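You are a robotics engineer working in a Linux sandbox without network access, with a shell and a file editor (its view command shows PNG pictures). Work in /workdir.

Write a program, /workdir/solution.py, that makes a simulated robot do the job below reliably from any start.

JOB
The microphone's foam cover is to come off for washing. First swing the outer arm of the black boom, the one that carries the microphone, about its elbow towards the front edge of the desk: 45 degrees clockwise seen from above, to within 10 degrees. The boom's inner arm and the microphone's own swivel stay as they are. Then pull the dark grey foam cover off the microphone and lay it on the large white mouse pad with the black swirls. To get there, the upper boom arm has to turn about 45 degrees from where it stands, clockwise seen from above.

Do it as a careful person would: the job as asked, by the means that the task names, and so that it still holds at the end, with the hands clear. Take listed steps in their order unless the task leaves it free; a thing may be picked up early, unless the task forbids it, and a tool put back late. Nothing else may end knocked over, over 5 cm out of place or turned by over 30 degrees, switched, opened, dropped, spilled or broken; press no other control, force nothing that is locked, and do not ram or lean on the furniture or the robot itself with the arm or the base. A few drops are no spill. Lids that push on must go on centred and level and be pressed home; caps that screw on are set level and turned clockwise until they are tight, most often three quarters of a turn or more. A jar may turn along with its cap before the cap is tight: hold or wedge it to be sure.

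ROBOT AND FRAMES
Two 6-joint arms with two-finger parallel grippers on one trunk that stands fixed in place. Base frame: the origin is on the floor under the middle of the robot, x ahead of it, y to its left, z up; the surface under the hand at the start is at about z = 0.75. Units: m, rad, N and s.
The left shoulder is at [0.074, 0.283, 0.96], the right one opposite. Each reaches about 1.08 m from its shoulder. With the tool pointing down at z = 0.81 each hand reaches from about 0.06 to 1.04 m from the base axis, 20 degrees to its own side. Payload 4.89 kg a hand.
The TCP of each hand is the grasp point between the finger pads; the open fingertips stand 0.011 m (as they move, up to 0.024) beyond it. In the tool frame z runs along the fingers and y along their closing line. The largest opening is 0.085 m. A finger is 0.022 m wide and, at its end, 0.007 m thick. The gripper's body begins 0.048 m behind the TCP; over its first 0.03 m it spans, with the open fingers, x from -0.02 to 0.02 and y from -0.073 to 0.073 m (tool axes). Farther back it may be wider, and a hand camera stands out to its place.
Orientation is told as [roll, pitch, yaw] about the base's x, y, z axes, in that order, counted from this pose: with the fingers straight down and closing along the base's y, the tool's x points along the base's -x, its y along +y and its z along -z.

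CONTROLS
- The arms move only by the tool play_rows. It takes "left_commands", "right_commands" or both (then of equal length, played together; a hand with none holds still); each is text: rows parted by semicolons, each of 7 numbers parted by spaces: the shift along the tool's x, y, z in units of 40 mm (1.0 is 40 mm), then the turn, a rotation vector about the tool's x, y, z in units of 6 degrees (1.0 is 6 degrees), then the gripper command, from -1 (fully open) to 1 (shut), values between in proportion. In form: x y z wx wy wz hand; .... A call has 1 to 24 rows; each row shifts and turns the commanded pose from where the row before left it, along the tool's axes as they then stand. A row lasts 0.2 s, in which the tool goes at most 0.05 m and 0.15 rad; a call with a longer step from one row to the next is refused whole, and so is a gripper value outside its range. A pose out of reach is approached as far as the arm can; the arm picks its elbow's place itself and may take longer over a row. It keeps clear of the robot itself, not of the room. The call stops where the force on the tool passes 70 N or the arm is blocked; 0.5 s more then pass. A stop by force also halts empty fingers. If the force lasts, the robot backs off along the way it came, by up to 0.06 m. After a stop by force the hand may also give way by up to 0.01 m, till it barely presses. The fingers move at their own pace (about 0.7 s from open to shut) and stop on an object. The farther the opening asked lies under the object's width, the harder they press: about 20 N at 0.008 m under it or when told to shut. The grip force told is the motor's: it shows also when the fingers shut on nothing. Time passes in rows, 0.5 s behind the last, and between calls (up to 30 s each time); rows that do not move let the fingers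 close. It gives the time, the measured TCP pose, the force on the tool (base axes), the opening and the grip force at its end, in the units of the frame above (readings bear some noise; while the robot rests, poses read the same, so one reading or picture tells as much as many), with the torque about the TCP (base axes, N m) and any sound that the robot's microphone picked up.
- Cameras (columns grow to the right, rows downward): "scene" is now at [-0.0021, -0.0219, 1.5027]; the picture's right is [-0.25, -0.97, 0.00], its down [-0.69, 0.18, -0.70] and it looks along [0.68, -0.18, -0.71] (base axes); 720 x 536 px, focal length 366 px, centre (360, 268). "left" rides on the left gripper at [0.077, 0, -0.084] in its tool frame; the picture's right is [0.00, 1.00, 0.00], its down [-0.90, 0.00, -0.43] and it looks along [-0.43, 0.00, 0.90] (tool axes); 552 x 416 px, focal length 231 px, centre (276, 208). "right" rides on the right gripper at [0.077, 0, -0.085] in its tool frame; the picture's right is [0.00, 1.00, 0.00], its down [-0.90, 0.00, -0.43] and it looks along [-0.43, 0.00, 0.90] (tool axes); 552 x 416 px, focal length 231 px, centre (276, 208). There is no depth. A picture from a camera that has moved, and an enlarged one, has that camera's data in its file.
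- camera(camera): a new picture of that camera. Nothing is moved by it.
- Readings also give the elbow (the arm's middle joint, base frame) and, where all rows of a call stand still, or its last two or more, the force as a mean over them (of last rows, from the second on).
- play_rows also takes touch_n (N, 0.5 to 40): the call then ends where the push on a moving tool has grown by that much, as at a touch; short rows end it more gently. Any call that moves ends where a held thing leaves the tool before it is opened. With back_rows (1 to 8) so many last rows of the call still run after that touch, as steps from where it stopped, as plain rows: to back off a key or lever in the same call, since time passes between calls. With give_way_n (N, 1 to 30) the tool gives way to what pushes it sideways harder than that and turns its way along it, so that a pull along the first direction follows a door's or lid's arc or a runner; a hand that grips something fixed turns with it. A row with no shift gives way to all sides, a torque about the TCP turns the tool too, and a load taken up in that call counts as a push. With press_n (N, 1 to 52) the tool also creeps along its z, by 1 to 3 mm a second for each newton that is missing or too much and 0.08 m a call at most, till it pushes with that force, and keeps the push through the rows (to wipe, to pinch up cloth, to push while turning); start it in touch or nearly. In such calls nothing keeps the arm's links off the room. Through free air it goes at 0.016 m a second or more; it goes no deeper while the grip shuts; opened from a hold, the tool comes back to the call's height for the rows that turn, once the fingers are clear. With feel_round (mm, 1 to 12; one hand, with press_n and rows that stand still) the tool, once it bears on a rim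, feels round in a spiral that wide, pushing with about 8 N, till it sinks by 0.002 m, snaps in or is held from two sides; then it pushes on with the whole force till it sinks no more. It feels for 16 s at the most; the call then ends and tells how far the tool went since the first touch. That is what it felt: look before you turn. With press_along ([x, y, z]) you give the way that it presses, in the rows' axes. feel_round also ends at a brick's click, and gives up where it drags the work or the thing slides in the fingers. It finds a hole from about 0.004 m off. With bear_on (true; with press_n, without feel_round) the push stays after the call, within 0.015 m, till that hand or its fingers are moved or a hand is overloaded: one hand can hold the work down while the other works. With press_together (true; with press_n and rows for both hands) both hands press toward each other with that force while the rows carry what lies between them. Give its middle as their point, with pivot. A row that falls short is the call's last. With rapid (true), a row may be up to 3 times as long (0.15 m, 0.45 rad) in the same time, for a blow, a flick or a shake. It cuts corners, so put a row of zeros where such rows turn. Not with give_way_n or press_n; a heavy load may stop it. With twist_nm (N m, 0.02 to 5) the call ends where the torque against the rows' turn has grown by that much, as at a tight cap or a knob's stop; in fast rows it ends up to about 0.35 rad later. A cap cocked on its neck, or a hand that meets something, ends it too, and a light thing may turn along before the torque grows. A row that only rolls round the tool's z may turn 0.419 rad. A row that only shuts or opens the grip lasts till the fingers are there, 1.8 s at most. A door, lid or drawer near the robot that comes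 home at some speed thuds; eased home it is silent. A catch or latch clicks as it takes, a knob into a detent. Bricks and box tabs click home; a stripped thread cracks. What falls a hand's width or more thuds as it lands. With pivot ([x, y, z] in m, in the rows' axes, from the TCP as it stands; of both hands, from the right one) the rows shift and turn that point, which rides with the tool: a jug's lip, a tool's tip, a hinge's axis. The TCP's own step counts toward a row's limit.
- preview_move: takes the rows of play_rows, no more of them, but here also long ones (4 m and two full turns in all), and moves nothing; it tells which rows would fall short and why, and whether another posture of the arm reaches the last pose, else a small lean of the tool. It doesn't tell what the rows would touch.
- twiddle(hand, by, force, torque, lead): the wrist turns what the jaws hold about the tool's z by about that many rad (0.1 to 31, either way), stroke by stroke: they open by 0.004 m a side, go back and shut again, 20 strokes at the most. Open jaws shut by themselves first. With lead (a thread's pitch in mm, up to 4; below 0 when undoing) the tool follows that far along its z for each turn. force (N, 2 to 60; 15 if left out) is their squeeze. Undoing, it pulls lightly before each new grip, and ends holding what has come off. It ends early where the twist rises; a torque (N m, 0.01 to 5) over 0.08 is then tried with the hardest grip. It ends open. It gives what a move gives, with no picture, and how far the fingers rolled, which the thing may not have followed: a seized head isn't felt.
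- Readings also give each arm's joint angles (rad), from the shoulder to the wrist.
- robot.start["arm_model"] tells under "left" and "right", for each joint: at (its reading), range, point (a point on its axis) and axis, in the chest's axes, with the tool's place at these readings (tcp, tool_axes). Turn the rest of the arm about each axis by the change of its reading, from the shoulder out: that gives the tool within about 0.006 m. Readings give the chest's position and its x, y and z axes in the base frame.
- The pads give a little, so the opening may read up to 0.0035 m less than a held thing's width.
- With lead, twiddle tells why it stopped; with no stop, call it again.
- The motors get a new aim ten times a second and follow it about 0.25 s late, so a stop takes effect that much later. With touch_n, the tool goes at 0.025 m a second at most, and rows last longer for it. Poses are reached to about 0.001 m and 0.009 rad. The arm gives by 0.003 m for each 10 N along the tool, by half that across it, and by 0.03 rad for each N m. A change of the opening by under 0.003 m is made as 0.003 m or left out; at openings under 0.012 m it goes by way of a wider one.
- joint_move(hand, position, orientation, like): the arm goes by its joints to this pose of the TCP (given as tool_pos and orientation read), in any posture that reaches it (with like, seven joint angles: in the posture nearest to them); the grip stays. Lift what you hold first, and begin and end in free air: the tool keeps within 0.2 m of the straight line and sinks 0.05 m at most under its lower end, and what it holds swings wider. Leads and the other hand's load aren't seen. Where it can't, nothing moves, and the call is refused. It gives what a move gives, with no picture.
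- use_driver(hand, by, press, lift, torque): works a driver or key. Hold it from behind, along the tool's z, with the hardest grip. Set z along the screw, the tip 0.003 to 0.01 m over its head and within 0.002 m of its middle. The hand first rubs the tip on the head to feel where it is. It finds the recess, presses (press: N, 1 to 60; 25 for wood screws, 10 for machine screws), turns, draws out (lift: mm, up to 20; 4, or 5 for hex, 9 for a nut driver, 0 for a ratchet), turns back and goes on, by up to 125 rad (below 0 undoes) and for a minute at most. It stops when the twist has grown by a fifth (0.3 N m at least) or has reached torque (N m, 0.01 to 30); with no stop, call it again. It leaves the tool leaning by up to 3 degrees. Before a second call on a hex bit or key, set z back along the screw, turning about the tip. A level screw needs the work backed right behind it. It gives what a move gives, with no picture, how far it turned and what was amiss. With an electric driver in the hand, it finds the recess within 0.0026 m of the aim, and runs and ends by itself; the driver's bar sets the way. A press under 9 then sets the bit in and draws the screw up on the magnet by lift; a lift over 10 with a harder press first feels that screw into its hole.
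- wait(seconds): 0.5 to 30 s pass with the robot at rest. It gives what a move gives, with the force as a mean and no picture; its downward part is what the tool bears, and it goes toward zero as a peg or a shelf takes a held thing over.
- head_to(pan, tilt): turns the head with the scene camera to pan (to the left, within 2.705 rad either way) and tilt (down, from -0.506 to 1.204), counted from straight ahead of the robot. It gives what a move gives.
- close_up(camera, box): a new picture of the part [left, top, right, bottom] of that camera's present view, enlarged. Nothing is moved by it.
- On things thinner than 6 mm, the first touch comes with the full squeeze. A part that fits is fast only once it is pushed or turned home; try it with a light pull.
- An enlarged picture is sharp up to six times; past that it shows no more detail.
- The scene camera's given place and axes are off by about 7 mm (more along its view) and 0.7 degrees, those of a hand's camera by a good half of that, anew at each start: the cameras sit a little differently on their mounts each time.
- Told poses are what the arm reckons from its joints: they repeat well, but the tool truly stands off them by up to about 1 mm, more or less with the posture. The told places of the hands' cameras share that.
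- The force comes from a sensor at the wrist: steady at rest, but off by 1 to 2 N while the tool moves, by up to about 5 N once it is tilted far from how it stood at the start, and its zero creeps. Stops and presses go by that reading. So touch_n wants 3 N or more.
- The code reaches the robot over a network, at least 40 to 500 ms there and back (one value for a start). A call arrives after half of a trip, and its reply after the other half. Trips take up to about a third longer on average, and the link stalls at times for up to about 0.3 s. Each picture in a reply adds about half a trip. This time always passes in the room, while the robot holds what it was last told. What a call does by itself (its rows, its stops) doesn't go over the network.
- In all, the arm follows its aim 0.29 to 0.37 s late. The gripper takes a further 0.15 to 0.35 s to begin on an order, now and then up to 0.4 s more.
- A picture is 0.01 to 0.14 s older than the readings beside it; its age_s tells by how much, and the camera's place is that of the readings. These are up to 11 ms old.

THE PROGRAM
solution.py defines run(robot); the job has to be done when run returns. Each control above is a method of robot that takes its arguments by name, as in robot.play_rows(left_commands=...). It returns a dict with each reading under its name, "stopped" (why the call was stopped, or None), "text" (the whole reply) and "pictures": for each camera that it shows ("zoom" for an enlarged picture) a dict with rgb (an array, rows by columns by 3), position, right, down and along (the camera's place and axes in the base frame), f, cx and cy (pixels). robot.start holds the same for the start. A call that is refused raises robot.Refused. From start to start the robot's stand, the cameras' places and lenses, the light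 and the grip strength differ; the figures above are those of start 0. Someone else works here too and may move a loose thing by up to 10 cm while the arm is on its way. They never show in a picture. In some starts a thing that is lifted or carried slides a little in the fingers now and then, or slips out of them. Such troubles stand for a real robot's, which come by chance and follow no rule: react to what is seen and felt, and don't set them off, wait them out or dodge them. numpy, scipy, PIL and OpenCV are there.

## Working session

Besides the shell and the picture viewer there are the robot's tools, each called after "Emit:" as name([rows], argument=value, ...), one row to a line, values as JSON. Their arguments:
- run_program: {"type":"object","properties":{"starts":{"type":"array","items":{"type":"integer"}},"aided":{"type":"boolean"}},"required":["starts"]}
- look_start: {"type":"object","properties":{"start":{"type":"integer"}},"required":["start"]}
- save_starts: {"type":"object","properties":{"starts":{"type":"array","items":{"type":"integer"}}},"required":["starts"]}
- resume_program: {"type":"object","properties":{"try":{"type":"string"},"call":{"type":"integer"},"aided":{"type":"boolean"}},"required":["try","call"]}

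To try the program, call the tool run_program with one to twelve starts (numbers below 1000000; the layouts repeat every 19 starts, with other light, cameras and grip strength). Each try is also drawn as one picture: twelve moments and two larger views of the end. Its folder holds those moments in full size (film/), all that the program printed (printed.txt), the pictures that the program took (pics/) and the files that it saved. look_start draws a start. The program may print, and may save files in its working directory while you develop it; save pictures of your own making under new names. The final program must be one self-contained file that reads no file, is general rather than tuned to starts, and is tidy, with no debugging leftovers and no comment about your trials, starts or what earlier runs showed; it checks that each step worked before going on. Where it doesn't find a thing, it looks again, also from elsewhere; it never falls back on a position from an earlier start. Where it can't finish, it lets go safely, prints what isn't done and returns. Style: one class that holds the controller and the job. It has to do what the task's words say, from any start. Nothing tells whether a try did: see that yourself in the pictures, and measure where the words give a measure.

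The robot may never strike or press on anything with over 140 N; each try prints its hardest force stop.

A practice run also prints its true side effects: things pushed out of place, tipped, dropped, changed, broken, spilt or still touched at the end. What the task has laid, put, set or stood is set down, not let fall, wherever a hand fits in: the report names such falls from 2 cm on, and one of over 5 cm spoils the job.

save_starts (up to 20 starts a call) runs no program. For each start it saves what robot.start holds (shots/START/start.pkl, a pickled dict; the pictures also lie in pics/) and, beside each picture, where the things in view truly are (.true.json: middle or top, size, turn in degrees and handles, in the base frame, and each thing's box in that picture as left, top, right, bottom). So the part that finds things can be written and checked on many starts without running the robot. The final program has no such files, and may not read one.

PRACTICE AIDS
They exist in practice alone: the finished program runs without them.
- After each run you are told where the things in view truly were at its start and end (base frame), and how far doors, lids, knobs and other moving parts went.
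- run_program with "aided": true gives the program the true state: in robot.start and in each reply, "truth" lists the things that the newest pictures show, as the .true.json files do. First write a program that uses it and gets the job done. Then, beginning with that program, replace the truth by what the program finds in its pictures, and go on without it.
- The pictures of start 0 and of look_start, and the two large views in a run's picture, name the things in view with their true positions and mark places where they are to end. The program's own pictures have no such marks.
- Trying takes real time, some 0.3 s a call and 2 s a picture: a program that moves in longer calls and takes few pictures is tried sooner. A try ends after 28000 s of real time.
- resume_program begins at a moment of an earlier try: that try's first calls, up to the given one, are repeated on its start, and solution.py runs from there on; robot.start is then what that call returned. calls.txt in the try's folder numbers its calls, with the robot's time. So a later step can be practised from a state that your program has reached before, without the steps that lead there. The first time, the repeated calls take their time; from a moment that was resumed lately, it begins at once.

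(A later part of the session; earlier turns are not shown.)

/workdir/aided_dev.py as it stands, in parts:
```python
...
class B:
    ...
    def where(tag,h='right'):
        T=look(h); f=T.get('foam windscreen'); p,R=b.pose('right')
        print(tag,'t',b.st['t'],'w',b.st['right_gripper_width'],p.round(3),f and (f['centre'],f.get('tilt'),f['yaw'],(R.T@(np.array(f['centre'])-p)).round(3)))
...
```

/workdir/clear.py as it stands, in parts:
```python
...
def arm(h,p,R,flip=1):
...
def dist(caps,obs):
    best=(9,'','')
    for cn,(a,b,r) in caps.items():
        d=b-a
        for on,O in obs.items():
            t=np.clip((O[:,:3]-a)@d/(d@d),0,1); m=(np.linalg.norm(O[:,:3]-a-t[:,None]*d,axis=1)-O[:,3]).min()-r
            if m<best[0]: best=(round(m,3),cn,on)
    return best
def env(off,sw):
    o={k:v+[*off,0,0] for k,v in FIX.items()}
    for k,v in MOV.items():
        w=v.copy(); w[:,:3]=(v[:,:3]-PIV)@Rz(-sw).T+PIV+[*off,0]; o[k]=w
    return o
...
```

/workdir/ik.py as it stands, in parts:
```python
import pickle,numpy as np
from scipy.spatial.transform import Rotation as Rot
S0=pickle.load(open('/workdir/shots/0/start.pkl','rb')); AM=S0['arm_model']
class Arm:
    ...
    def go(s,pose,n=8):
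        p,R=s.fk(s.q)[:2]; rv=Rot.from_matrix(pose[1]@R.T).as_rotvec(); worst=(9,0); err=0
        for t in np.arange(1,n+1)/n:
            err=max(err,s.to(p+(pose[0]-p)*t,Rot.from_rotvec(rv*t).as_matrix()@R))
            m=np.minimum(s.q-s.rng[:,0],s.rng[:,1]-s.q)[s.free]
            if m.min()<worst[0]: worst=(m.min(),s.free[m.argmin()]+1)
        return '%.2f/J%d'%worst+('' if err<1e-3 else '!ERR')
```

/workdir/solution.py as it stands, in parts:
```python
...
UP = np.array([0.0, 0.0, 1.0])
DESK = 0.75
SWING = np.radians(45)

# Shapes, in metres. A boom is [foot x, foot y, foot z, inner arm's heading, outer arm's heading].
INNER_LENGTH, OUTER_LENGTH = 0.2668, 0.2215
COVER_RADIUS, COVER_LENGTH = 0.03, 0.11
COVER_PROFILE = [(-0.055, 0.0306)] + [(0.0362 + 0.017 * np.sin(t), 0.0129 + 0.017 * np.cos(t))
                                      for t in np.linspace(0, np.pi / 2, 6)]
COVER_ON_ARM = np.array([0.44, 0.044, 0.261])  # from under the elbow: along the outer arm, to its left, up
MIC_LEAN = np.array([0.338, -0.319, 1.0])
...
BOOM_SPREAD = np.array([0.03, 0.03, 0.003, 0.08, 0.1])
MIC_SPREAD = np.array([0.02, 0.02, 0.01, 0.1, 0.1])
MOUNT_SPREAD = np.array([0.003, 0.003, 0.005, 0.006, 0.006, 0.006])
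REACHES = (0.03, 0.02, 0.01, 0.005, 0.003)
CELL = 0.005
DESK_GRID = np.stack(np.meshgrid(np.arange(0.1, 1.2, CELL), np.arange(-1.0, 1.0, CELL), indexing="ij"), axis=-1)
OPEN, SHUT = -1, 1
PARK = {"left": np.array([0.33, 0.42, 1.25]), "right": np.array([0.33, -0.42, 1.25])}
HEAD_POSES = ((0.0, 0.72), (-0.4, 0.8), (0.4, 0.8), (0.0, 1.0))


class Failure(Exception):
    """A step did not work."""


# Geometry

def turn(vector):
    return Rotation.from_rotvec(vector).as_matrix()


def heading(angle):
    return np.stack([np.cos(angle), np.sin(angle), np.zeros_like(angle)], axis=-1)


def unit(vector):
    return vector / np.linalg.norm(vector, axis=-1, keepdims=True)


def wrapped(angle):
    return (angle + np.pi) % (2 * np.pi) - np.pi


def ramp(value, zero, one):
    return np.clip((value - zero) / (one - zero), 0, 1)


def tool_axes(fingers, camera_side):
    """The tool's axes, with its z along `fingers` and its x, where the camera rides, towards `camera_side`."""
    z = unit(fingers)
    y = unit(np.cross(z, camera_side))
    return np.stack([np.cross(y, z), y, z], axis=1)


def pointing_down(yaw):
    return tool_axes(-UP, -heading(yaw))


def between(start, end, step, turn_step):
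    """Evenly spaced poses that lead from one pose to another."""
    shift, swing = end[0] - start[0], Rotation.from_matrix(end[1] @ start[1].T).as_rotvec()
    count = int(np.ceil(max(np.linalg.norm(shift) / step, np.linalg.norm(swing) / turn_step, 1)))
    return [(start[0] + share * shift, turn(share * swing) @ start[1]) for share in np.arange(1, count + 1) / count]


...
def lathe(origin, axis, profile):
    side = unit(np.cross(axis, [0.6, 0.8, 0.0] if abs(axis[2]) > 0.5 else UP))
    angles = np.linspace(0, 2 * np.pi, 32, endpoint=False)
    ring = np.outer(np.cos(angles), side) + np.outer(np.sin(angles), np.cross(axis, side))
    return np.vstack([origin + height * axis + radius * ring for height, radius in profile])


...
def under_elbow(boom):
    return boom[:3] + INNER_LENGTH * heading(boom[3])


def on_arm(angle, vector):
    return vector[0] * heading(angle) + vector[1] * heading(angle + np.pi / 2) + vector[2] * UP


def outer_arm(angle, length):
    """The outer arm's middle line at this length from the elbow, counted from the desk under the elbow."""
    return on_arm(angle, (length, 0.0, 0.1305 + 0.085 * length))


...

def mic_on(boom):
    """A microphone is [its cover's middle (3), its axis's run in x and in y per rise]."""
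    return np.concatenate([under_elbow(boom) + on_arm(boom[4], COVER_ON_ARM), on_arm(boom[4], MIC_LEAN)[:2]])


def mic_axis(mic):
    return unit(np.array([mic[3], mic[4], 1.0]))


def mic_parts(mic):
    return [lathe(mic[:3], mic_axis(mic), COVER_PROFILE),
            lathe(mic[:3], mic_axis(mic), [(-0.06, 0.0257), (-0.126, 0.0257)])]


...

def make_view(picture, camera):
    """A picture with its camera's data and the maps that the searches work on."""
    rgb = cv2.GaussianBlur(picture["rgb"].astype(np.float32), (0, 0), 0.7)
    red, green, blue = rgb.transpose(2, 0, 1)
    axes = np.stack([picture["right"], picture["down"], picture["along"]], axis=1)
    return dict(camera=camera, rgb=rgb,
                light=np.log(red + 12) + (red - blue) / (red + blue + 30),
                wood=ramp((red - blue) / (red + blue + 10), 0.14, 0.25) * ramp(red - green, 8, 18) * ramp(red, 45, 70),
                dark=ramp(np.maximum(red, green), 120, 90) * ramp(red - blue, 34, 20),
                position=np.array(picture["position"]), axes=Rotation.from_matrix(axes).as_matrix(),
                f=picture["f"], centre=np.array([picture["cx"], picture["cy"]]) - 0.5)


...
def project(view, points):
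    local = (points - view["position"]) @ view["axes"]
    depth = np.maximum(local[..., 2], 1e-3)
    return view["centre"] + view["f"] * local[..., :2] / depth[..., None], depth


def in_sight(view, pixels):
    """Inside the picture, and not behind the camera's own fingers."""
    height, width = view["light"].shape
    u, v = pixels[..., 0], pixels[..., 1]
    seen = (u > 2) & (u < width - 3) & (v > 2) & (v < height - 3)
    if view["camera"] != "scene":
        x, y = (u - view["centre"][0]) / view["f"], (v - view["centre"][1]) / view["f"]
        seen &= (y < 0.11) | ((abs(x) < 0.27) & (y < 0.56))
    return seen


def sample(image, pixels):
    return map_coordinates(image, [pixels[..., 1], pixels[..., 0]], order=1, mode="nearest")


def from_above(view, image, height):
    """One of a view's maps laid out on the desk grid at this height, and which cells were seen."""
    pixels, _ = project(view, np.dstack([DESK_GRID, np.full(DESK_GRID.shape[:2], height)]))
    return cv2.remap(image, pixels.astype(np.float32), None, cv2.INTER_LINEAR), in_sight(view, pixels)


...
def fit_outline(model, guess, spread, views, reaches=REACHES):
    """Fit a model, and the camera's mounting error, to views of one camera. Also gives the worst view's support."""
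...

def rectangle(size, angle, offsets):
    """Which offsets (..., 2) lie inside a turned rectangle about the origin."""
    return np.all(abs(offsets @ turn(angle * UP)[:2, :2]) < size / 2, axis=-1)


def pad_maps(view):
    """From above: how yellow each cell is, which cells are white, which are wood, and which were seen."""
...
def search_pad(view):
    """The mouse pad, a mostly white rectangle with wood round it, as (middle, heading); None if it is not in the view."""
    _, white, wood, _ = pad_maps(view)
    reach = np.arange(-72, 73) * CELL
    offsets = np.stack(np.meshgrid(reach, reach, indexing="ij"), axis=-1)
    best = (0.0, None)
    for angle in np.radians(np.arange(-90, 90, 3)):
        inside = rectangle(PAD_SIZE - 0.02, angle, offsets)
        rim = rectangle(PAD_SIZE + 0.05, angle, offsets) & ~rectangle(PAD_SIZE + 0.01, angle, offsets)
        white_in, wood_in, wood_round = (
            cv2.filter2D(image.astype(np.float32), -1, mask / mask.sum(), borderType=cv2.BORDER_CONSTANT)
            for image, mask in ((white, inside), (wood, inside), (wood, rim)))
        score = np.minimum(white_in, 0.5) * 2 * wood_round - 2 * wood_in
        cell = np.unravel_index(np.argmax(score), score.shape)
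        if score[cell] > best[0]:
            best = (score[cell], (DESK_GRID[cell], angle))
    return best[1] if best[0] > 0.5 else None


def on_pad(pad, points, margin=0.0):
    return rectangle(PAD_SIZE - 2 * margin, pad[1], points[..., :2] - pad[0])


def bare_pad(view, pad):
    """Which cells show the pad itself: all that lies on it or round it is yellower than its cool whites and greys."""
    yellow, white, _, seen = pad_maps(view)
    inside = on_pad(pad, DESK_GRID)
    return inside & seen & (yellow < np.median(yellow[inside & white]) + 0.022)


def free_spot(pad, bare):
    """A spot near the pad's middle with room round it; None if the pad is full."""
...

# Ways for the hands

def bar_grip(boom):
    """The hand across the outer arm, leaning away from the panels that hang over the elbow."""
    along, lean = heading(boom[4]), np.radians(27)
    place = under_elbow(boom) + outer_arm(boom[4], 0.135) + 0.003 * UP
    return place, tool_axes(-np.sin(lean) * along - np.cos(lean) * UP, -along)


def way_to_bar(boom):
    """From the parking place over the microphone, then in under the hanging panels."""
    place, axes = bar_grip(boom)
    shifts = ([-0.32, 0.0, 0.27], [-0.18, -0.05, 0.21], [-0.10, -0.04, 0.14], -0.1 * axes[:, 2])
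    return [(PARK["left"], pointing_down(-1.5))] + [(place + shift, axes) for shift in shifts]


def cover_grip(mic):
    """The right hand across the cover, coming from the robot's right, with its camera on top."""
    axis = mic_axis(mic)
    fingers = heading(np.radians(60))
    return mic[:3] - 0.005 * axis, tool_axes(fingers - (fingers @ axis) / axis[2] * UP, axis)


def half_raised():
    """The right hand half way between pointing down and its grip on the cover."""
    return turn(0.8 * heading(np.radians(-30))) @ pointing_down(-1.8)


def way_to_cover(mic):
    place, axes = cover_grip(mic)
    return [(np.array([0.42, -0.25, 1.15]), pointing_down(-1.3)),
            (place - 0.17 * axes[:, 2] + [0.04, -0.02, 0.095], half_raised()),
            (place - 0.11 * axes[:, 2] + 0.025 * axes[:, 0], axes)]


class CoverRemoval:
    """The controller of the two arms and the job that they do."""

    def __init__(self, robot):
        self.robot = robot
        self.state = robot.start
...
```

View /workdir/pics/m1.png

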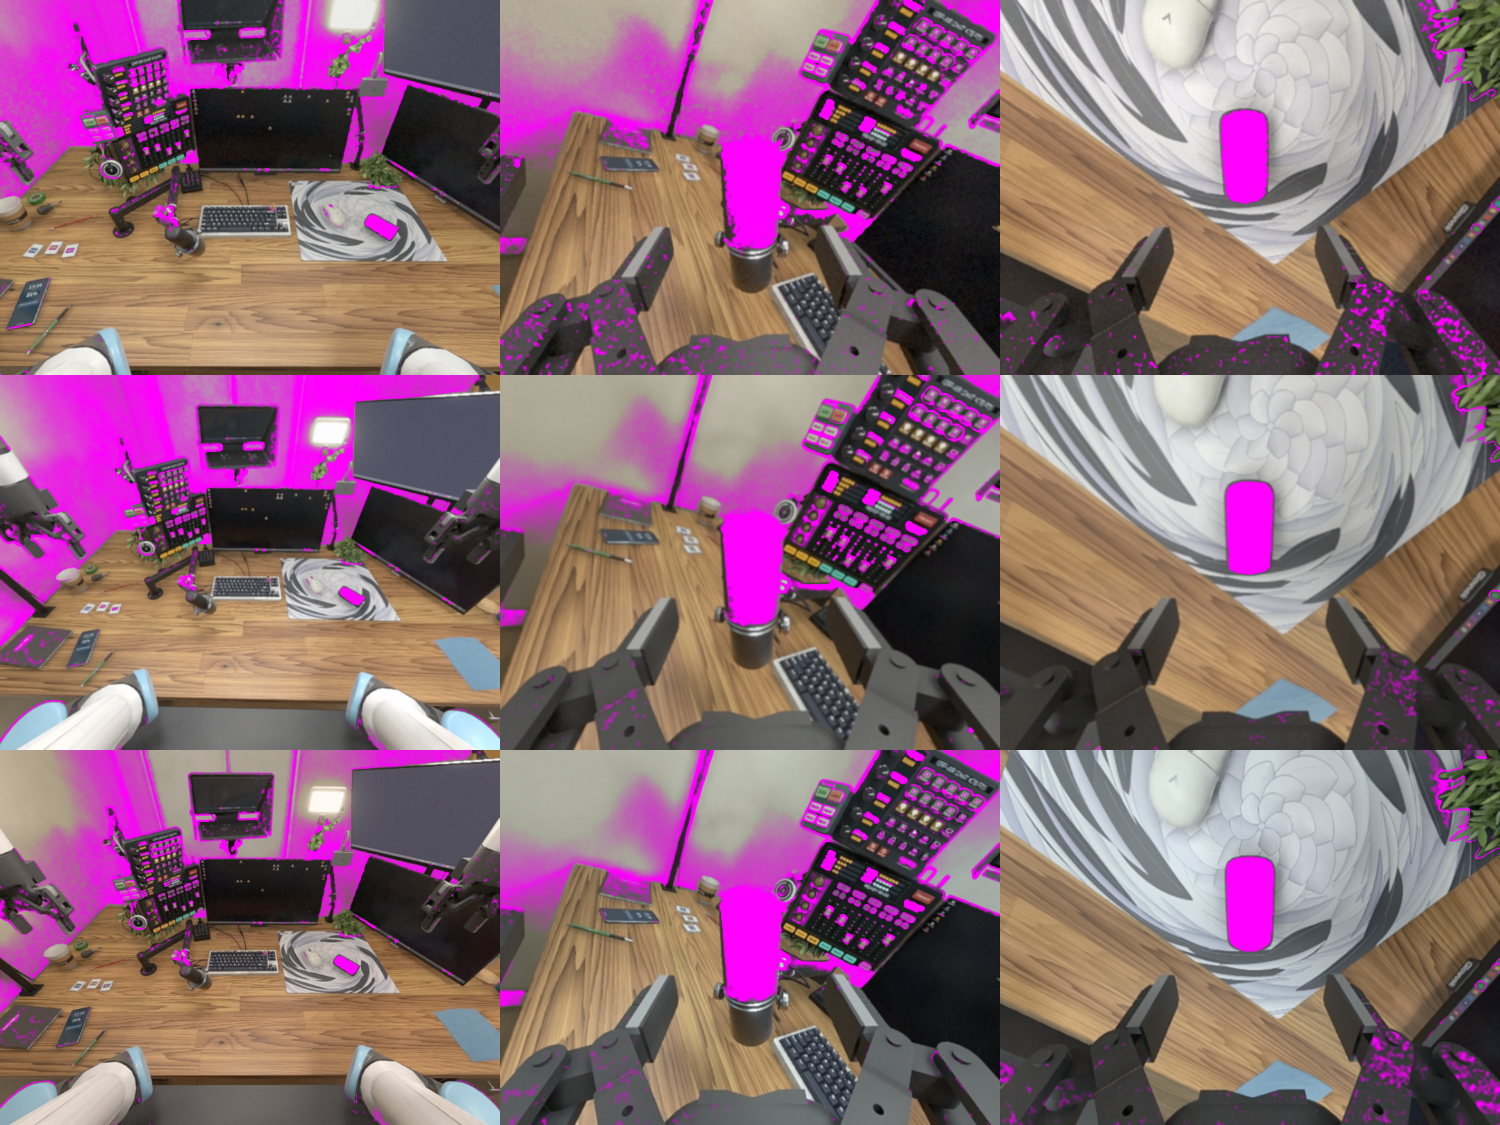

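```bash
cd /workdir && python3 - <<'EOF'
s=open('solution.py').read()
head=s[:s.index('# Ways for the hands')]
def rep(a,b):
    global head
    assert head.count(a)==1,(a,head.count(a))
    head=head.replace(a,b)
rep('''class Failure(Exception):
    """A step did not work."""


''','')
rep('''# Shapes, in metres. A boom is [foot x, foot y, foot z, inner arm's heading, outer arm's heading].
''','''# Shapes, in metres. A boom is [its foot (3), the inner arm's heading, the outer arm's heading].
# A cover, on the microphone or loose, is [its middle (3), its axis towards the closed end (3)].
''')
rep('''MIC_SPREAD = np.array([0.02, 0.02, 0.01, 0.1, 0.1])
''','''COVER_SPREAD = np.array([0.02, 0.02, 0.01, 0.1, 0.1, 0.1])
''')
rep('''HEAD_POSES = (''','''GATE = np.array([0.42, -0.25, 1.15])  # every trip of the right hand begins and ends here, high over the desk's front
LAY_YAW = -2.4
HEAD_POSES = (''')
rep('''def mic_on(boom):
    """A microphone is [its cover's middle (3), its axis's run in x and in y per rise]."""
    return np.concatenate([under_elbow(boom) + on_arm(boom[4], COVER_ON_ARM), on_arm(boom[4], MIC_LEAN)[:2]])


def mic_axis(mic):
    return unit(np.array([mic[3], mic[4], 1.0]))


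def mic_parts(mic):
    return [lathe(mic[:3], mic_axis(mic), COVER_PROFILE),
            lathe(mic[:3], mic_axis(mic), [(-0.06, 0.0257), (-0.126, 0.0257)])]
''','''def seated_cover(boom):
    return np.concatenate([under_elbow(boom) + on_arm(boom[4], COVER_ON_ARM), unit(on_arm(boom[4], MIC_LEAN))])


def cover_parts(cover):
    return [lathe(cover[:3], unit(cover[3:]), COVER_PROFILE)]


def mic_parts(cover):
    """The cover and the microphone's body below it."""
    return cover_parts(cover) + [lathe(cover[:3], unit(cover[3:]), [(-0.06, 0.0257), (-0.126, 0.0257)])]


def chain(start, end, radius):
    """A row of balls (x, y, z, radius)."""
    return np.column_stack([np.linspace(start, end, 8), np.full(8, radius)])


def boom_balls(boom):
    """Balls that hold the boom, the microphone and its cable."""
    foot, elbow, cover = boom[:3], under_elbow(boom), seated_cover(boom)
    tip, yoke = elbow + outer_arm(boom[4], OUTER_LENGTH), cover[:3] - 0.07 * cover[3:]
    return np.vstack([chain(foot, foot + 0.09 * UP, 0.03), chain(foot + 0.09 * UP, elbow + 0.09 * UP, 0.025),
                      chain(elbow + outer_arm(boom[4], 0.0), tip, 0.025), chain(tip, yoke, 0.045),
                      chain(cover[:3] - 0.1 * cover[3:], cover[:3] + 0.02 * cover[3:], 0.04)])


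def hand_balls(pose):
    """Balls that hold the right hand with its camera, its wrist and the end of its forearm."""
    place, axes = pose
    x, y, z = axes.T
    wrist = place - 0.242 * z
    angle = arm_heading(wrist)
    bend = wrist - 0.1 * unit(np.cross(z, heading(angle + np.pi / 2)))
    forearm = bend - 0.127 * heading(angle + np.pi / 2)
    return np.vstack([chain(place - 0.04 * y, place + 0.04 * y, 0.02),
                      chain(place - 0.06 * z - 0.05 * y, place - 0.06 * z + 0.05 * y, 0.028),
                      chain(place - 0.1 * z, place - 0.1 * z + 0.08 * x, 0.03),
                      chain(place - 0.11 * z, wrist, 0.045), chain(wrist, bend, 0.05), chain(bend, forearm, 0.05),
                      chain(forearm, forearm - 0.2 * heading(angle) + 0.05 * UP, 0.045)])


def arm_heading(wrist):
    """The heading of the upright plane in which the right arm bends."""
    span = wrist[:2] - [0.06, -0.42]
    return np.arctan2(span[1], span[0]) - np.arcsin(min(0.134 / np.linalg.norm(span), 1.0))


def clearance(poses, boom):
    """The least distance between the right hand and the boom on a way through these poses."""
    hand = np.vstack([hand_balls(pose) for start, end in zip(poses, poses[1:]) for pose in between(start, end, 0.04, 0.3)])
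    things = boom_balls(boom)
    return np.min(cdist(hand[:, :3], things[:, :3]) - hand[:, 3:] - things[:, 3])
''')
rep('''from scipy.spatial.transform''','''from scipy.spatial.distance import cdist
from scipy.spatial.transform''')
rep('''def rectangle(size''','''def colour_maps(view):
    """Brightness, warmth and green tint."""
    red, green, blue = cv2.GaussianBlur(view["rgb"], (0, 0), 1.3).transpose(2, 0, 1)
    total = red + green + blue + 10
    return [np.log(total), (red - blue) / total, (2 * green - red - blue) / total]


def colour_at(view, place):
    pixels, _ = project(view, place + np.mgrid[-2:3, -2:3, -2:3].reshape(3, -1).T * 0.006)
    return [np.median(sample(image, pixels)) for image in colour_maps(view)]


def likeness(view, colour):
    """How well each pixel matches the colour that the cover has shown to this camera."""
    bright, warm, green = (image - value for image, value in zip(colour_maps(view), colour))
    return (ramp(bright, -1.0, -0.7) * ramp(bright, 0.6, 0.4) * ramp(warm, -0.04, -0.02) * ramp(warm, 0.12, 0.08)
            * ramp(green, -0.03, -0.015) * ramp(green, 0.05, 0.03)).astype(np.float32)


def spot_cover(view, colour, boom):
    """The middle of a cover that lies loose on the desk; None if it is not in the view."""
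    match = likeness(view, colour)
    balls = boom_balls(boom)
    for pixel, depth, radius in zip(*project(view, balls[:, :3]), balls[:, 3]):
        if depth > 0.05:
            cv2.circle(match, (int(pixel[0]), int(pixel[1])), int(radius * view["f"] / depth), 0, -1)
    match, seen = from_above(view, match, DESK + COVER_RADIUS)
    match *= seen
    distance = np.linalg.norm(cell_offsets(0.12), axis=-1)
    core, round_it = (mean_over(match, mask) for mask in (distance < 0.026, (distance > 0.09) & (distance < 0.12)))
    score = core - 2 * round_it
    cell = np.unravel_index(np.argmax(score), score.shape)
    if score[cell] < 0.45:
        return None
    weights = match * (match > 0.5) * (np.linalg.norm(DESK_GRID - DESK_GRID[cell], axis=-1) < 0.08)
    return np.array([*np.tensordot(weights, DESK_GRID, 2) / weights.sum(), DESK + COVER_RADIUS])


def fit_loose_cover(view, place):
    """The cover at this place, lying in any direction or standing; None if no outline fits."""
    guesses = [np.concatenate([place, heading(angle)]) for angle in np.radians(np.arange(0, 360, 30))]
    standing = place + (view["position"] - place) * (COVER_LENGTH / 2 - COVER_RADIUS) / (view["position"] - place)[2]
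    guesses += [np.concatenate([standing, axis]) for axis in (UP, -UP)]
    cover, fit = max((fit_outline(cover_parts, guess, COVER_SPREAD, [view]) for guess in guesses), key=lambda f: f[1])
    return cover if fit > 0.4 else None


def cell_offsets(reach):
    steps = np.arange(-round(reach / CELL), round(reach / CELL) + 1) * CELL
    return np.stack(np.meshgrid(steps, steps, indexing="ij"), axis=-1)


def mean_over(image, mask):
    return cv2.filter2D(image.astype(np.float32), -1, mask / mask.sum(), borderType=cv2.BORDER_CONSTANT)


def rectangle(size''')
rep('''    reach = np.arange(-72, 73) * CELL
    offsets = np.stack(np.meshgrid(reach, reach, indexing="ij"), axis=-1)
''','''    offsets = cell_offsets(0.36)
''')
rep('''        white_in, wood_in, wood_round = (
            cv2.filter2D(image.astype(np.float32), -1, mask / mask.sum(), borderType=cv2.BORDER_CONSTANT)
            for image, mask in ((white, inside), (wood, inside), (wood, rim)))
        score = np.minimum(white_in, 0.5) * 2 * wood_round - 2 * wood_in
''','''        score = 2 * np.minimum(mean_over(white, inside), 0.5) * mean_over(wood, rim) - 2 * mean_over(wood, inside)
''')
rep('''    """Which cells show the pad itself: all that lies on it or round it is yellower than its cool whites and greys."""
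    yellow, white, _, seen = pad_maps(view)
    inside = on_pad(pad, DESK_GRID)
    return inside & seen & (yellow < np.median(yellow[inside & white]) + 0.022)
''','''    """Which cells show the pad itself, and which were seen. All else is yellower than its cool whites and greys."""
    yellow, white, _, seen = pad_maps(view)
    inside = on_pad(pad, DESK_GRID)
    if not np.any(inside & white):
        return inside & white, seen
    return inside & seen & (yellow < np.median(yellow[inside & white]) + 0.022), seen
''')
rep('''def in_sight(view, pixels):
    """Inside the picture, and not behind the camera's own fingers."""''','''def in_sight(view, pixels):
    """Inside the picture, and not behind the camera's own fingers or what they hold."""''')
rep('''        seen &= (y < 0.11) | ((abs(x) < 0.27) & (y < 0.56))
''','''        seen &= (y < 0.11) | ((abs(x) < 0.27) & (y < 0.56))
        if view["holding"]:
            seen &= (y < -0.55) | ((abs(x) > 0.5) & (y < 0.05))
''')
rep('def make_view(picture, camera):','def make_view(picture, camera, holding=False):')
rep('dict(camera=camera, rgb=rgb,','dict(camera=camera, holding=holding, rgb=rgb,')
tail='''# Ways for the hands

def bar_grip(boom):
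    """The left hand across the outer arm, leaning away from the panels that hang over the elbow."""
    along, lean = heading(boom[4]), np.radians(27)
    place = under_elbow(boom) + outer_arm(boom[4], 0.135) + 0.003 * UP
    return place, tool_axes(-np.sin(lean) * along - np.cos(lean) * UP, -along)


def way_to_bar(boom):
    """Over the microphone, then in under the hanging panels. The wrist winds up late, as it ends near its limit."""
    place, axes = bar_grip(boom)
    stages = (([-0.32, 0.0, 0.27], 0.5), ([-0.18, -0.05, 0.21], 0.2), ([-0.10, -0.04, 0.14], 0.1), (-0.1 * axes[:, 2], 0.0))
    return [(PARK["left"], pointing_down(-1.5))] + [(place + shift, turn(yaw * UP) @ axes) for shift, yaw in stages]


def backed(pose, distance):
    """The pose drawn back along the fingers."""
    return pose[0] - distance * pose[1][:, 2], pose[1]


def gate():
    return GATE, pointing_down(-1.3)


def side_grip(cover):
    """The right hand across the cover on the microphone, coming from the robot's right, its camera on top."""
    axis, fingers = unit(cover[3:]), heading(np.radians(60))
    return cover[:3] - 0.005 * axis, tool_axes(fingers - (fingers @ axis) / axis[2] * UP, axis)


def half_raised():
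    """The right hand half way between pointing down and its side grip."""
    return turn(0.8 * heading(np.radians(-30))) @ pointing_down(-1.8)


def way_to_mic(cover):
    place, axes = side_grip(cover)
    return [(place - 0.17 * axes[:, 2] + [0.04, -0.02, 0.095], half_raised()),
            (place - 0.11 * axes[:, 2] + 0.025 * axes[:, 0], axes)]


def top_grips(cover):
    """Grips (place, yaw, tilt) on a loose cover that the right wrist can reach, the most upright first."""
    axis = unit(cover[3:])
    if abs(axis[2]) > 0.7:
        place, yaws = cover[:3] + 0.025 * UP, (-1.3, -0.5, -2.0, 0.3)
    else:
        place, yaws = cover[:3] + 0.003 * UP, np.arctan2(axis[1], axis[0]) + np.array([-np.pi, 0.0, np.pi])
    yaws = sorted((yaw for yaw in yaws if -2.8 < yaw + arm_heading(place) and yaw < 1.7), key=lambda yaw: abs(yaw + 1.0))
    return [(place, yaw, turn([roll, pitch, 0.0]))
            for pitch in (0.0, 0.45, 0.85) for roll in (0.0, 0.3, -0.3) for yaw in yaws if pitch == 0.0 or yaw < -1.1]


class CoverRemoval:
    """The controller of the two arms, and the job that they do."""

    def __init__(self, robot):
        self.robot = robot
        self.state = robot.start
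        self.grip = {"left": OPEN, "right": OPEN}
        self.way_out = {"left": [], "right": []}
        self.cover_colour = {}
        self.boom = self.goal = self.mic = None
        self.to_do = []

    # Controller

    def pose(self, hand):
        orientation = Rotation.from_euler("xyz", self.state[hand + "_orientation"]).as_matrix()
        return np.array(self.state[hand + "_tool_pos"]), orientation @ pointing_down(0.0)

    def width(self, hand):
        return self.state[hand + "_gripper_width"]

    def follow(self, hand, poses, **options):
        """Play one row for each pose. Gives why the robot stopped early, or None."""
        for first in range(0, len(poses), 24):
            rows, last = [], self.pose(hand)
            for pose in poses[first:first + 24]:
                shift = last[1].T @ (pose[0] - last[0]) / 0.04
                swing = Rotation.from_matrix(last[1].T @ pose[1]).as_rotvec() / np.radians(6)
                rows.append(" ".join(f"{value:.4f}" for value in (*shift, *swing, self.grip[hand])))
                last = pose
            self.state = self.robot.play_rows(**{hand + "_commands": "; ".join(rows)}, **options)
            if self.state["stopped"]:
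                return self.state["stopped"]
        return None

    def move(self, hand, pose, step=0.035, **options):
        return self.follow(hand, between(self.pose(hand), pose, step, 3 * step), **options)

    def travel(self, hand, pose):
        """Move through free air, and make sure of arriving."""
        stopped = self.move(hand, pose)
        if stopped or np.linalg.norm(self.pose(hand)[0] - pose[0]) > 0.025:
            raise RuntimeError(f"the {hand} hand did not reach its place ({stopped or 'out of reach'})")

    def advance(self, hand, pose):
        """Travel on, and remember the way back."""
        self.way_out[hand].append(self.pose(hand))
        self.travel(hand, pose)

    def back_out(self, hand, keep=0):
        """Go back along the way in, all but its first `keep` legs."""
        while len(self.way_out[hand]) > keep:
            self.travel(hand, self.way_out[hand].pop())

    def set_grip(self, hand, command):
        self.grip[hand] = command
        self.follow(hand, [self.pose(hand)])

    def take(self, hand, pose, least, most):
        """Go gently to a grip and shut the fingers. Lets go again unless they hold something of the right width."""
        if not self.move(hand, pose, 0.015, touch_n=8):
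            self.set_grip(hand, SHUT)
            if least < self.width(hand) < most:
                return True
        self.release(hand)
        return False

    def release(self, hand):
        self.set_grip(hand, OPEN)
        self.travel(hand, backed(self.pose(hand), 0.1))

    def look(self, camera):
        picture = self.robot.camera(camera=camera)["pictures"][camera]
        return make_view(picture, camera, self.grip.get(camera) == SHUT)

    def search(self, finder, name=None):
        """Look over the desk from one head pose after another. Gives the find and its view; a named thing must be found."""
        for pan, tilt in HEAD_POSES:
            self.state = self.robot.head_to(pan=pan, tilt=tilt)
            view = self.look("scene")
            found = finder(view)
            if found is not None:
                return found, view
        if name:
            raise RuntimeError(f"the {name} was not found")
        return None, None

    def measure(self, hand, model, guess, spread, views, least):
        """Add a view of a hand's camera to `views` and fit the model to them all, from another place if need be."""
        place, axes = self.pose(hand)
        for shift in (None, [-0.03, 0.0, 0.01], [-0.04, -0.04, 0.02]):
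            if shift:
                self.travel(hand, (place + shift, axes))
            view = self.look(hand)
            values, fit = fit_outline(model, guess, spread, views + [view])
            if fit < least:
                values, fit = fit_outline(model, guess, spread, views + [view], (0.06, 0.045) + REACHES)
            if fit >= least:
                views.append(view)
                return values
        raise RuntimeError(f"the {hand} hand's camera does not see what it came for")

    # The job

    def run(self):
        try:
            self.do_job()
            print("Done: the boom's outer arm is swung, and the foam cover lies on the mouse pad.")
        except (RuntimeError, self.robot.Refused) as trouble:
            print(f"Stopped: {trouble}. Not done: {'; '.join(self.to_do) or 'the last check'}.")
            self.let_go()

    def do_job(self):
        swinging, moving = "swinging the boom's outer arm by 45 degrees", "laying the foam cover on the mouse pad"
        self.to_do = [swinging, moving]
        self.park()
        before, _ = self.search(search_boom, "boom")
        self.boom = before
        self.swing_boom()
        self.to_do = [moving]
        self.move_cover()
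        self.to_do = []
        self.boom, _ = self.search(search_boom, "boom")
        if np.any(abs(wrapped(self.boom[3:] - before[3:] + [0.0, SWING])) > np.radians(5)):
            self.to_do = [swinging]
            self.swing_boom()

    def park(self):
        """Take both hands straight back from the hanging panels, then out of the head's view."""
        for hand in ("left", "right"):
            place, axes = self.pose(hand)
            self.travel(hand, (np.array([min(place[0], PARK[hand][0]), place[1], place[2]]), axes))
            self.travel(hand, (PARK[hand], pointing_down(0.0)))

    def let_go(self):
        """Set down what is held, open the hands and take them back, as far as the arms allow."""
        for hand in ("left", "right"):
            try:
                if hand == "right" and self.grip[hand] == SHUT:
                    self.move(hand, gate())
                    place, axes = self.pose(hand)
                    self.move(hand, (np.array([place[0], place[1], DESK + 0.02]), axes), touch_n=4)
                    del self.way_out[hand][2:]
                if self.grip[hand] == SHUT:
                    self.release(hand)
                self.back_out(hand)
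            except (RuntimeError, self.robot.Refused) as trouble:
                print(f"The {hand} hand could not be taken back: {trouble}.")

    # Swinging the boom

    def measure_boom(self, views):
        self.boom = self.measure("left", boom_parts, self.boom, BOOM_SPREAD, views, 0.55)

    def approach_bar(self):
        """Bring the left hand over the outer arm, measuring the boom ever more closely on the way."""
        views = []
        overview = bar_grip(self.boom)[0] + [-0.3, 0.05, 0.21]
        self.advance("left", (overview, tool_axes(np.array([0.3, 0.0, -0.24]), -UP)))
        self.measure_boom(views)
        self.back_out("left")
        for stage in range(5):
            self.advance("left", way_to_bar(self.boom)[stage])
            if stage >= 2:
                self.measure_boom(views)

    def swing_boom(self):
        """Lead the outer arm round its elbow until the camera shows both arms at their goal."""
        self.approach_bar()
        if self.goal is None:
            self.goal = self.boom[3:] - [0.0, SWING]
        for _ in range(4):
            if self.take("left", bar_grip(self.boom), 0.018, 0.034):
                self.lead_bar()
                self.release("left")
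            views = []
            self.measure_boom(views)
            self.back_out("left", keep=4)
            self.measure_boom(views)
            if np.all(abs(wrapped(self.goal - self.boom[3:])) < np.radians(3)):
                self.back_out("left")
                return
            self.advance("left", way_to_bar(self.boom)[4])
        raise RuntimeError("the boom's outer arm does not come to its place")

    def lead_bar(self):
        change = np.concatenate([np.zeros(3), wrapped(self.goal - self.boom[3:])])
        count = int(np.ceil(np.abs(change).max() / 0.04)) + 1
        booms = [self.boom + change * step / count for step in range(1, count + 1)]
        self.follow("left", [bar_grip(boom) for boom in booms], touch_n=15)
        self.boom = min(booms, key=lambda boom: np.linalg.norm(bar_grip(boom)[0] - self.pose("left")[0]))
        self.way_out["left"][1:] = way_to_bar(self.boom)[:4]

    # Moving the cover

    def move_cover(self):
        """Bring the cover to the pad. One that slips away is found, taken again and set down properly."""
        boom, view = self.search(search_boom, "boom")
        self.cover_colour["scene"] = colour_at(view, seated_cover(boom)[:3])
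        place = None
        for _ in range(6):
            pad, view = self.search(search_pad, "mouse pad")
            bare, _ = bare_pad(view, pad)
            if free_spot(pad, bare) is None:
                raise RuntimeError("there is no room on the mouse pad")
            self.advance("right", gate())
            hold = self.first_hold(pad) if self.mic is None else self.new_hold(place, pad)
            laid = hold is not None and self.lay_down(*hold, pad, bare)
            if self.grip["right"] == SHUT:
                self.release("right")
            self.back_out("right")
            place, view = self.search(lambda view: spot_cover(view, self.cover_colour["scene"], boom))
            if laid and place is not None and on_pad(search_pad(view) or pad, place, margin=0.05):
                return
        raise RuntimeError("the foam cover keeps getting away")

    def first_hold(self, pad):
        cover, views = seated_cover(self.boom), []
        for stage in range(2):
            self.advance("right", way_to_mic(cover)[stage])
            cover = self.measure("right", mic_parts, cover, COVER_SPREAD, views, 0.4)
        self.mic = np.concatenate([cover[:3], unit(cover[3:])])
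        self.cover_colour["right"] = colour_at(views[0], cover[:3])
        return self.pull_off(cover, pad)

    def new_hold(self, place, pad):
        """Seek the cover where the head saw it, then on the microphone, then on the desk along its way."""
        cover = None if place is None else self.inspect(place)
        if cover is None:
            cover = self.cover_on_mic()
            if cover is not None:
                return self.pull_off(cover, pad)
        start, end = np.array([*self.mic[:2], DESK]), np.array([*pad[0], DESK])
        for share in (0.0, 0.5, 1.0):
            if cover is None:
                cover = self.inspect(start + share * (end - start))
        if cover is None:
            raise RuntimeError("the foam cover is nowhere to be seen")
        return self.pick_up(cover, pad)

    def cover_on_mic(self):
        """The cover if it is still on the microphone, however far up, with the hand ready beside it."""
        self.advance("right", way_to_mic(self.mic)[0])
        view = self.look("right")
        lifts = np.arange(0.0, 0.105, 0.005)
        points = self.mic[:3] + (lifts[:, None] + np.linspace(-0.05, 0.05, 11))[..., None] * self.mic[3:]
        match = sample(likeness(view, self.cover_colour["right"]), project(view, points)[0]).mean(axis=1)
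        if match.max() < 0.6:
            self.back_out("right", keep=1)
            return None
        cover = self.mic + np.concatenate([lifts[np.argmax(match - lifts)] * self.mic[3:], np.zeros(3)])
        cover = self.measure("right", cover_parts, cover, np.array([0.008, 0.008, 0.02, 0.02, 0.02, 0.02]), [], 0.35)
        self.advance("right", way_to_mic(cover)[1])
        return cover

    def holding(self):
        self.set_grip("right", SHUT)
        return self.width("right") > 0.015

    def carry(self, pose):
        """Move the held cover. False if it has slipped out."""
        for _ in range(3):
            stopped = self.move("right", pose, 0.022)
            if (stopped or self.width("right") < 0.025) and not self.holding():
                return False
            if not stopped:
                return True
        raise RuntimeError(f"the right hand is held up ({stopped})")

    def pull_off(self, cover, pad):
        """Draw the cover off along the microphone's axis and bring it down to carrying height.

        A hold is the hand's tilt and its height over the pad with the cover at rest; None if the cover got away."""
        if not self.take("right", side_grip(cover), 0.025, 0.068):
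            return None
        del self.way_out["right"][2:]
        self.way_out["right"][1:] = [gate()]
        axes = self.pose("right")[1]
        clear = self.mic[:3] + 0.145 * self.mic[3:]
        if self.move("right", (clear, axes), 0.01, touch_n=20) or not self.holding():
            return None
        low = np.array([(clear[0] + pad[0][0]) / 2 - 0.05, clear[1] - 0.38, DESK + 0.12])
        if self.carry((clear + [0.06, -0.2, -0.03], half_raised())) and self.carry((low, pointing_down(LAY_YAW))):
            return np.eye(3), COVER_RADIUS
        return None

    def inspect(self, place):
        """Look at the desk round a place with the right hand's camera. Gives the loose cover, if it is there."""
        for pitch, distance in ((0.0, 0.22), (0.45, 0.25), (0.85, 0.28), (0.45, 0.4)):
            lookout = backed((place, pointing_down(-1.8) @ turn([0.0, pitch, 0.0])), distance)
            if not self.in_workspace(lookout[0]) or clearance([gate(), lookout], self.boom) < 0.03:
                continue
            self.advance("right", lookout)
            view = self.look("right")
            self.back_out("right", keep=1)
            seen = spot_cover(view, self.cover_colour["right"], self.boom)
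            cover = None if seen is None else fit_loose_cover(view, seen)
            if cover is not None:
                return cover
        return None

    def in_workspace(self, place):
        """Within the right arm's reach, and short of the screens and panels behind the boom's elbow."""
        span = np.linalg.norm(place[:2] - [0.06, -0.42])
        return 0.22 < span < 0.82 and place[0] < under_elbow(self.boom)[0] - 0.05 and place[1] > -0.75

    def pick_up(self, cover, pad):
        """Take the loose cover from above, by a way that stays clear of the boom. Gives the hold, or None."""
        for place, yaw, tilt in top_grips(cover) if self.in_workspace(cover[:3]) else []:
            grip = place, pointing_down(yaw) @ tilt
            if clearance([gate(), backed(grip, 0.2), grip], self.boom) > 0.015:
                break
        else:
            raise RuntimeError("the foam cover lies where the hand cannot take it")
        views = []
        for distance in (0.2, 0.1):
            self.advance("right", backed(grip, distance))
            cover = self.measure("right", cover_parts, cover, COVER_SPREAD, views, 0.35)
        place, yaw, _ = min(top_grips(cover), key=lambda other: abs(other[1] - yaw))
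        grip = place, pointing_down(yaw) @ tilt
        self.travel("right", backed(grip, 0.08))
        if not self.take("right", grip, 0.025, 0.07):
            return None
        lifted = backed(grip, 0.1)
        half_way = np.array([*(lifted[0][:2] + pad[0]) / 2, DESK + 0.14]), pointing_down((yaw + LAY_YAW) / 2) @ tilt
        if clearance([lifted, half_way], self.boom) > 0.04:
            way = [lifted, half_way]
        else:
            way = [lifted, backed(grip, 0.2), gate(), (GATE - 0.25 * UP, pointing_down(LAY_YAW) @ tilt)]
        if not all(self.carry(pose) for pose in way):
            return None
        del self.way_out["right"][2:]
        return tilt, COVER_RADIUS if abs(unit(cover[3:])[2]) < 0.7 else COVER_LENGTH / 2 + 0.025

    def lay_down(self, tilt, height, pad, bare):
        """Lower the cover onto a free spot until it bears on the pad. False if it has slipped out."""
        axes = pointing_down(LAY_YAW) @ tilt
        spot = free_spot(pad, bare)
        for _ in range(3):
            if not self.carry((spot + (height + 0.1) * UP + 0.1 * heading(LAY_YAW), axes)):
                return False
            bare_now, seen = bare_pad(self.look("right"), pad)
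            bare = np.where(seen, bare_now, bare)
            spot = free_spot(pad, bare)
            if spot is None:
                break
            hover = spot + (height + 0.07) * UP, axes
            if not self.carry(hover):
                return False
            touched = self.move("right", (spot + (height - 0.022) * UP, axes), 0.01, touch_n=4)
            if not self.holding():
                return False
            if touched and self.pose("right")[0][2] < spot[2] + height + 0.03:
                return True
            if not self.carry(hover):
                return False
            bare &= np.linalg.norm(DESK_GRID - spot[:2], axis=-1) > 0.03
        raise RuntimeError("there is no free place on the mouse pad")


def run(robot):
    CoverRemoval(robot).run()
'''
open('solution.py','w').write(head+tail)
EOF
cp solution.py final.py
cat > t9.py <<'EOF'
from ik import *
from final import *
import clear
np.set_printoptions(suppress=True,precision=2,linewidth=170)
def path(way,off,sw):
    E=clear.env(off,sw); return ['%.3f'%min(clear.dist(clear.arm('left',*p)[0],E)[0] for p in between(a,b,.02,.1)) for a,b in zip(way,way[1:])]
for off in [(0,0),(-.05,.05),(-.05,.1)]:
    b=np.array([.685+off[0],.438+off[1],.75,np.radians(-42.7),np.radians(-125.7)]); g=b-[0,0,0,0,SWING]
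    A=Arm('left'); A.go((PARK['left'],pointing_down(0)))
    print(off,[A.go(p) for p in way_to_bar(b)+[bar_grip(b),bar_grip(g)]][-2:],[A.go(p) for p in way_to_bar(g)[::-1]])
    print('   clear',path(way_to_bar(b),off,0),path(way_to_bar(g),off,SWING))
    m=seated_cover(g); p,R=side_grip(m); cl=m[:3]+.145*m[3:]
    for name,way in (('carry',[(cl,R),(cl+[.06,-.2,-.03],half_raised()),(np.array([(cl[0]+.76+off[0])/2-.05,cl[1]-.38,.87]),pointing_down(LAY_YAW)),(np.array([.62,-.58,.88])+[*off,0],pointing_down(LAY_YAW)),gate()]),('abort0',[backed((p,R),.1),gate()]),('abort1',[backed((cl,R),.1),gate()])):
        A=Arm('right'); A.go((PARK['right'],pointing_down(0))); [A.go(q) for q in [gate()]+way_to_mic(m)+[(p,R)]]
        print('   right',name,[A.go(q) for q in way],round(clearance(way,g),3))
print(pointing_down(-1.8)@turn([0,.8,0]),half_raised())
EOF
python3 t9.py
```

```text
(0, 0) ['0.94/J6', '0.16/J7'] ['0.16/J7', '0.20/J7', '0.38/J7', '0.58/J7', '0.96/J7']
   clear ['0.168', '0.114', '0.077', '0.061'] ['0.136', '0.101', '0.078', '0.041']
   right carry ['0.36/J7', '0.37/J7', '0.48/J7', '0.58/J7', '0.89/J4'] 0.048
   right abort0 ['0.26/J5', '0.35/J4'] 0.071
   right abort1 ['0.36/J7', '0.47/J4'] 0.113
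(-0.05, 0.05) ['0.95/J6', '0.09/J7'] ['0.09/J7', '0.13/J7', '0.31/J7', '0.50/J7', '0.85/J7']
   clear ['0.159', '0.119', '0.082', '0.067'] ['0.136', '0.101', '0.078', '0.041']
   right carry ['0.35/J7', '0.35/J7', '0.36/J7', '0.46/J7', '0.80/J4'] 0.048
   right abort0 ['0.29/J5', '0.36/J4'] 0.07
   right abort1 ['0.35/J7', '0.46/J7'] 0.11
(-0.05, 0.1) ['0.96/J6', '0.00/J7'] ['0.00/J7', '0.03/J7', '0.20/J7', '0.37/J7', '0.68/J7']
   clear ['0.170', '0.131', '0.092', '0.075'] ['0.136', '0.101', '0.078', '0.041']
   right carry ['0.35/J7', '0.34/J7', '0.27/J7', '0.36/J7', '0.80/J4'] 0.048
   right abort0 ['0.35/J7', '0.44/J4'] 0.071
   right abort1 ['0.35/J7', '0.44/J7'] 0.111
[[ 0.16  0.97  0.16]
 [ 0.68 -0.23  0.7 ]
 [ 0.72  0.   -0.7 ]] [[ 0.08  0.93  0.36]
 [ 0.72 -0.3   0.62]
 [ 0.69  0.21 -0.7 ]]
```

```bash
cd /workdir && python3 - <<'EOF'
s=open('final.py').read()
s=s.replace('''        self.way_out["right"][1:] = [gate()]
''','')
open('final.py','w').write(s)
EOF
cat > mkdev.py <<'EOF'
import sys,pickle,json
plan=json.loads(sys.argv[1]); key={}
for k,v in plan.items():
    key[tuple(round(x,2) for x in pickle.load(open(f'shots/{k}/start.pkl','rb'))['left_tool_pos'])]=v
open('solution.py','w').write(open('final.py').read()+'''

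PLAN=%r
class Dropper:
    def __init__(s,r):
        s.r=r; s.n=0; s.log=open('log.txt','w'); p=np.array(r.start['left_tool_pos'])
        s.plan=list(min(PLAN.items(),key=lambda kv:np.abs(p-kv[0]).sum())[1])
    def __getattr__(s,k): return getattr(s.r,k)
    def note(s,*a): print(*a,file=s.log,flush=True)
    def camera(s,camera):
        r=s.r.camera(camera=camera); T=r.get('truth') or []; T=T['things'] if isinstance(T,dict) else T
        s.note('cam',camera,[(t['centre'],t.get('tilt'),t['yaw']) for t in T if 'foam' in t['name']]); return r
    def play_rows(s,**k):
        rows=[x.split() for x in k.get('right_commands','').split(';') if x]
        if len(rows)>1 and float(rows[0][6])>0 and s.plan:
            if s.n+len(rows)>s.plan[0]:
                i=s.plan.pop(0)-s.n; s.n=0; rows=rows[:i+5]
                for x in rows[i:]: x[6]='-1'
                k['right_commands']='; '.join(' '.join(x) for x in rows); s.r.play_rows(**k)
                r=dict(s.r.play_rows(right_commands='0 0 0 0 0 0 -1')); r['stopped']='dev drop'; s.note('DROP',r['t'],r['right_tool_pos']); return r
            s.n+=len(rows)
        r=s.r.play_rows(**k); h='right' if 'right_commands' in k else 'left'
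        s.note(h[0],r['t'],r[h+'_tool_pos'],r[h+'_orientation'],r[h+'_gripper_width'],(r['stopped'] or '')[:70]); return r
def run(robot):
    CoverRemoval(Dropper(robot)).run()
'''%key)
EOF
python3 mkdev.py '{"15":[3,15],"16":[19,12],"17":[30,20],"18":[52]}' && python3 -c "import solution"
```

```text
(no output)
```

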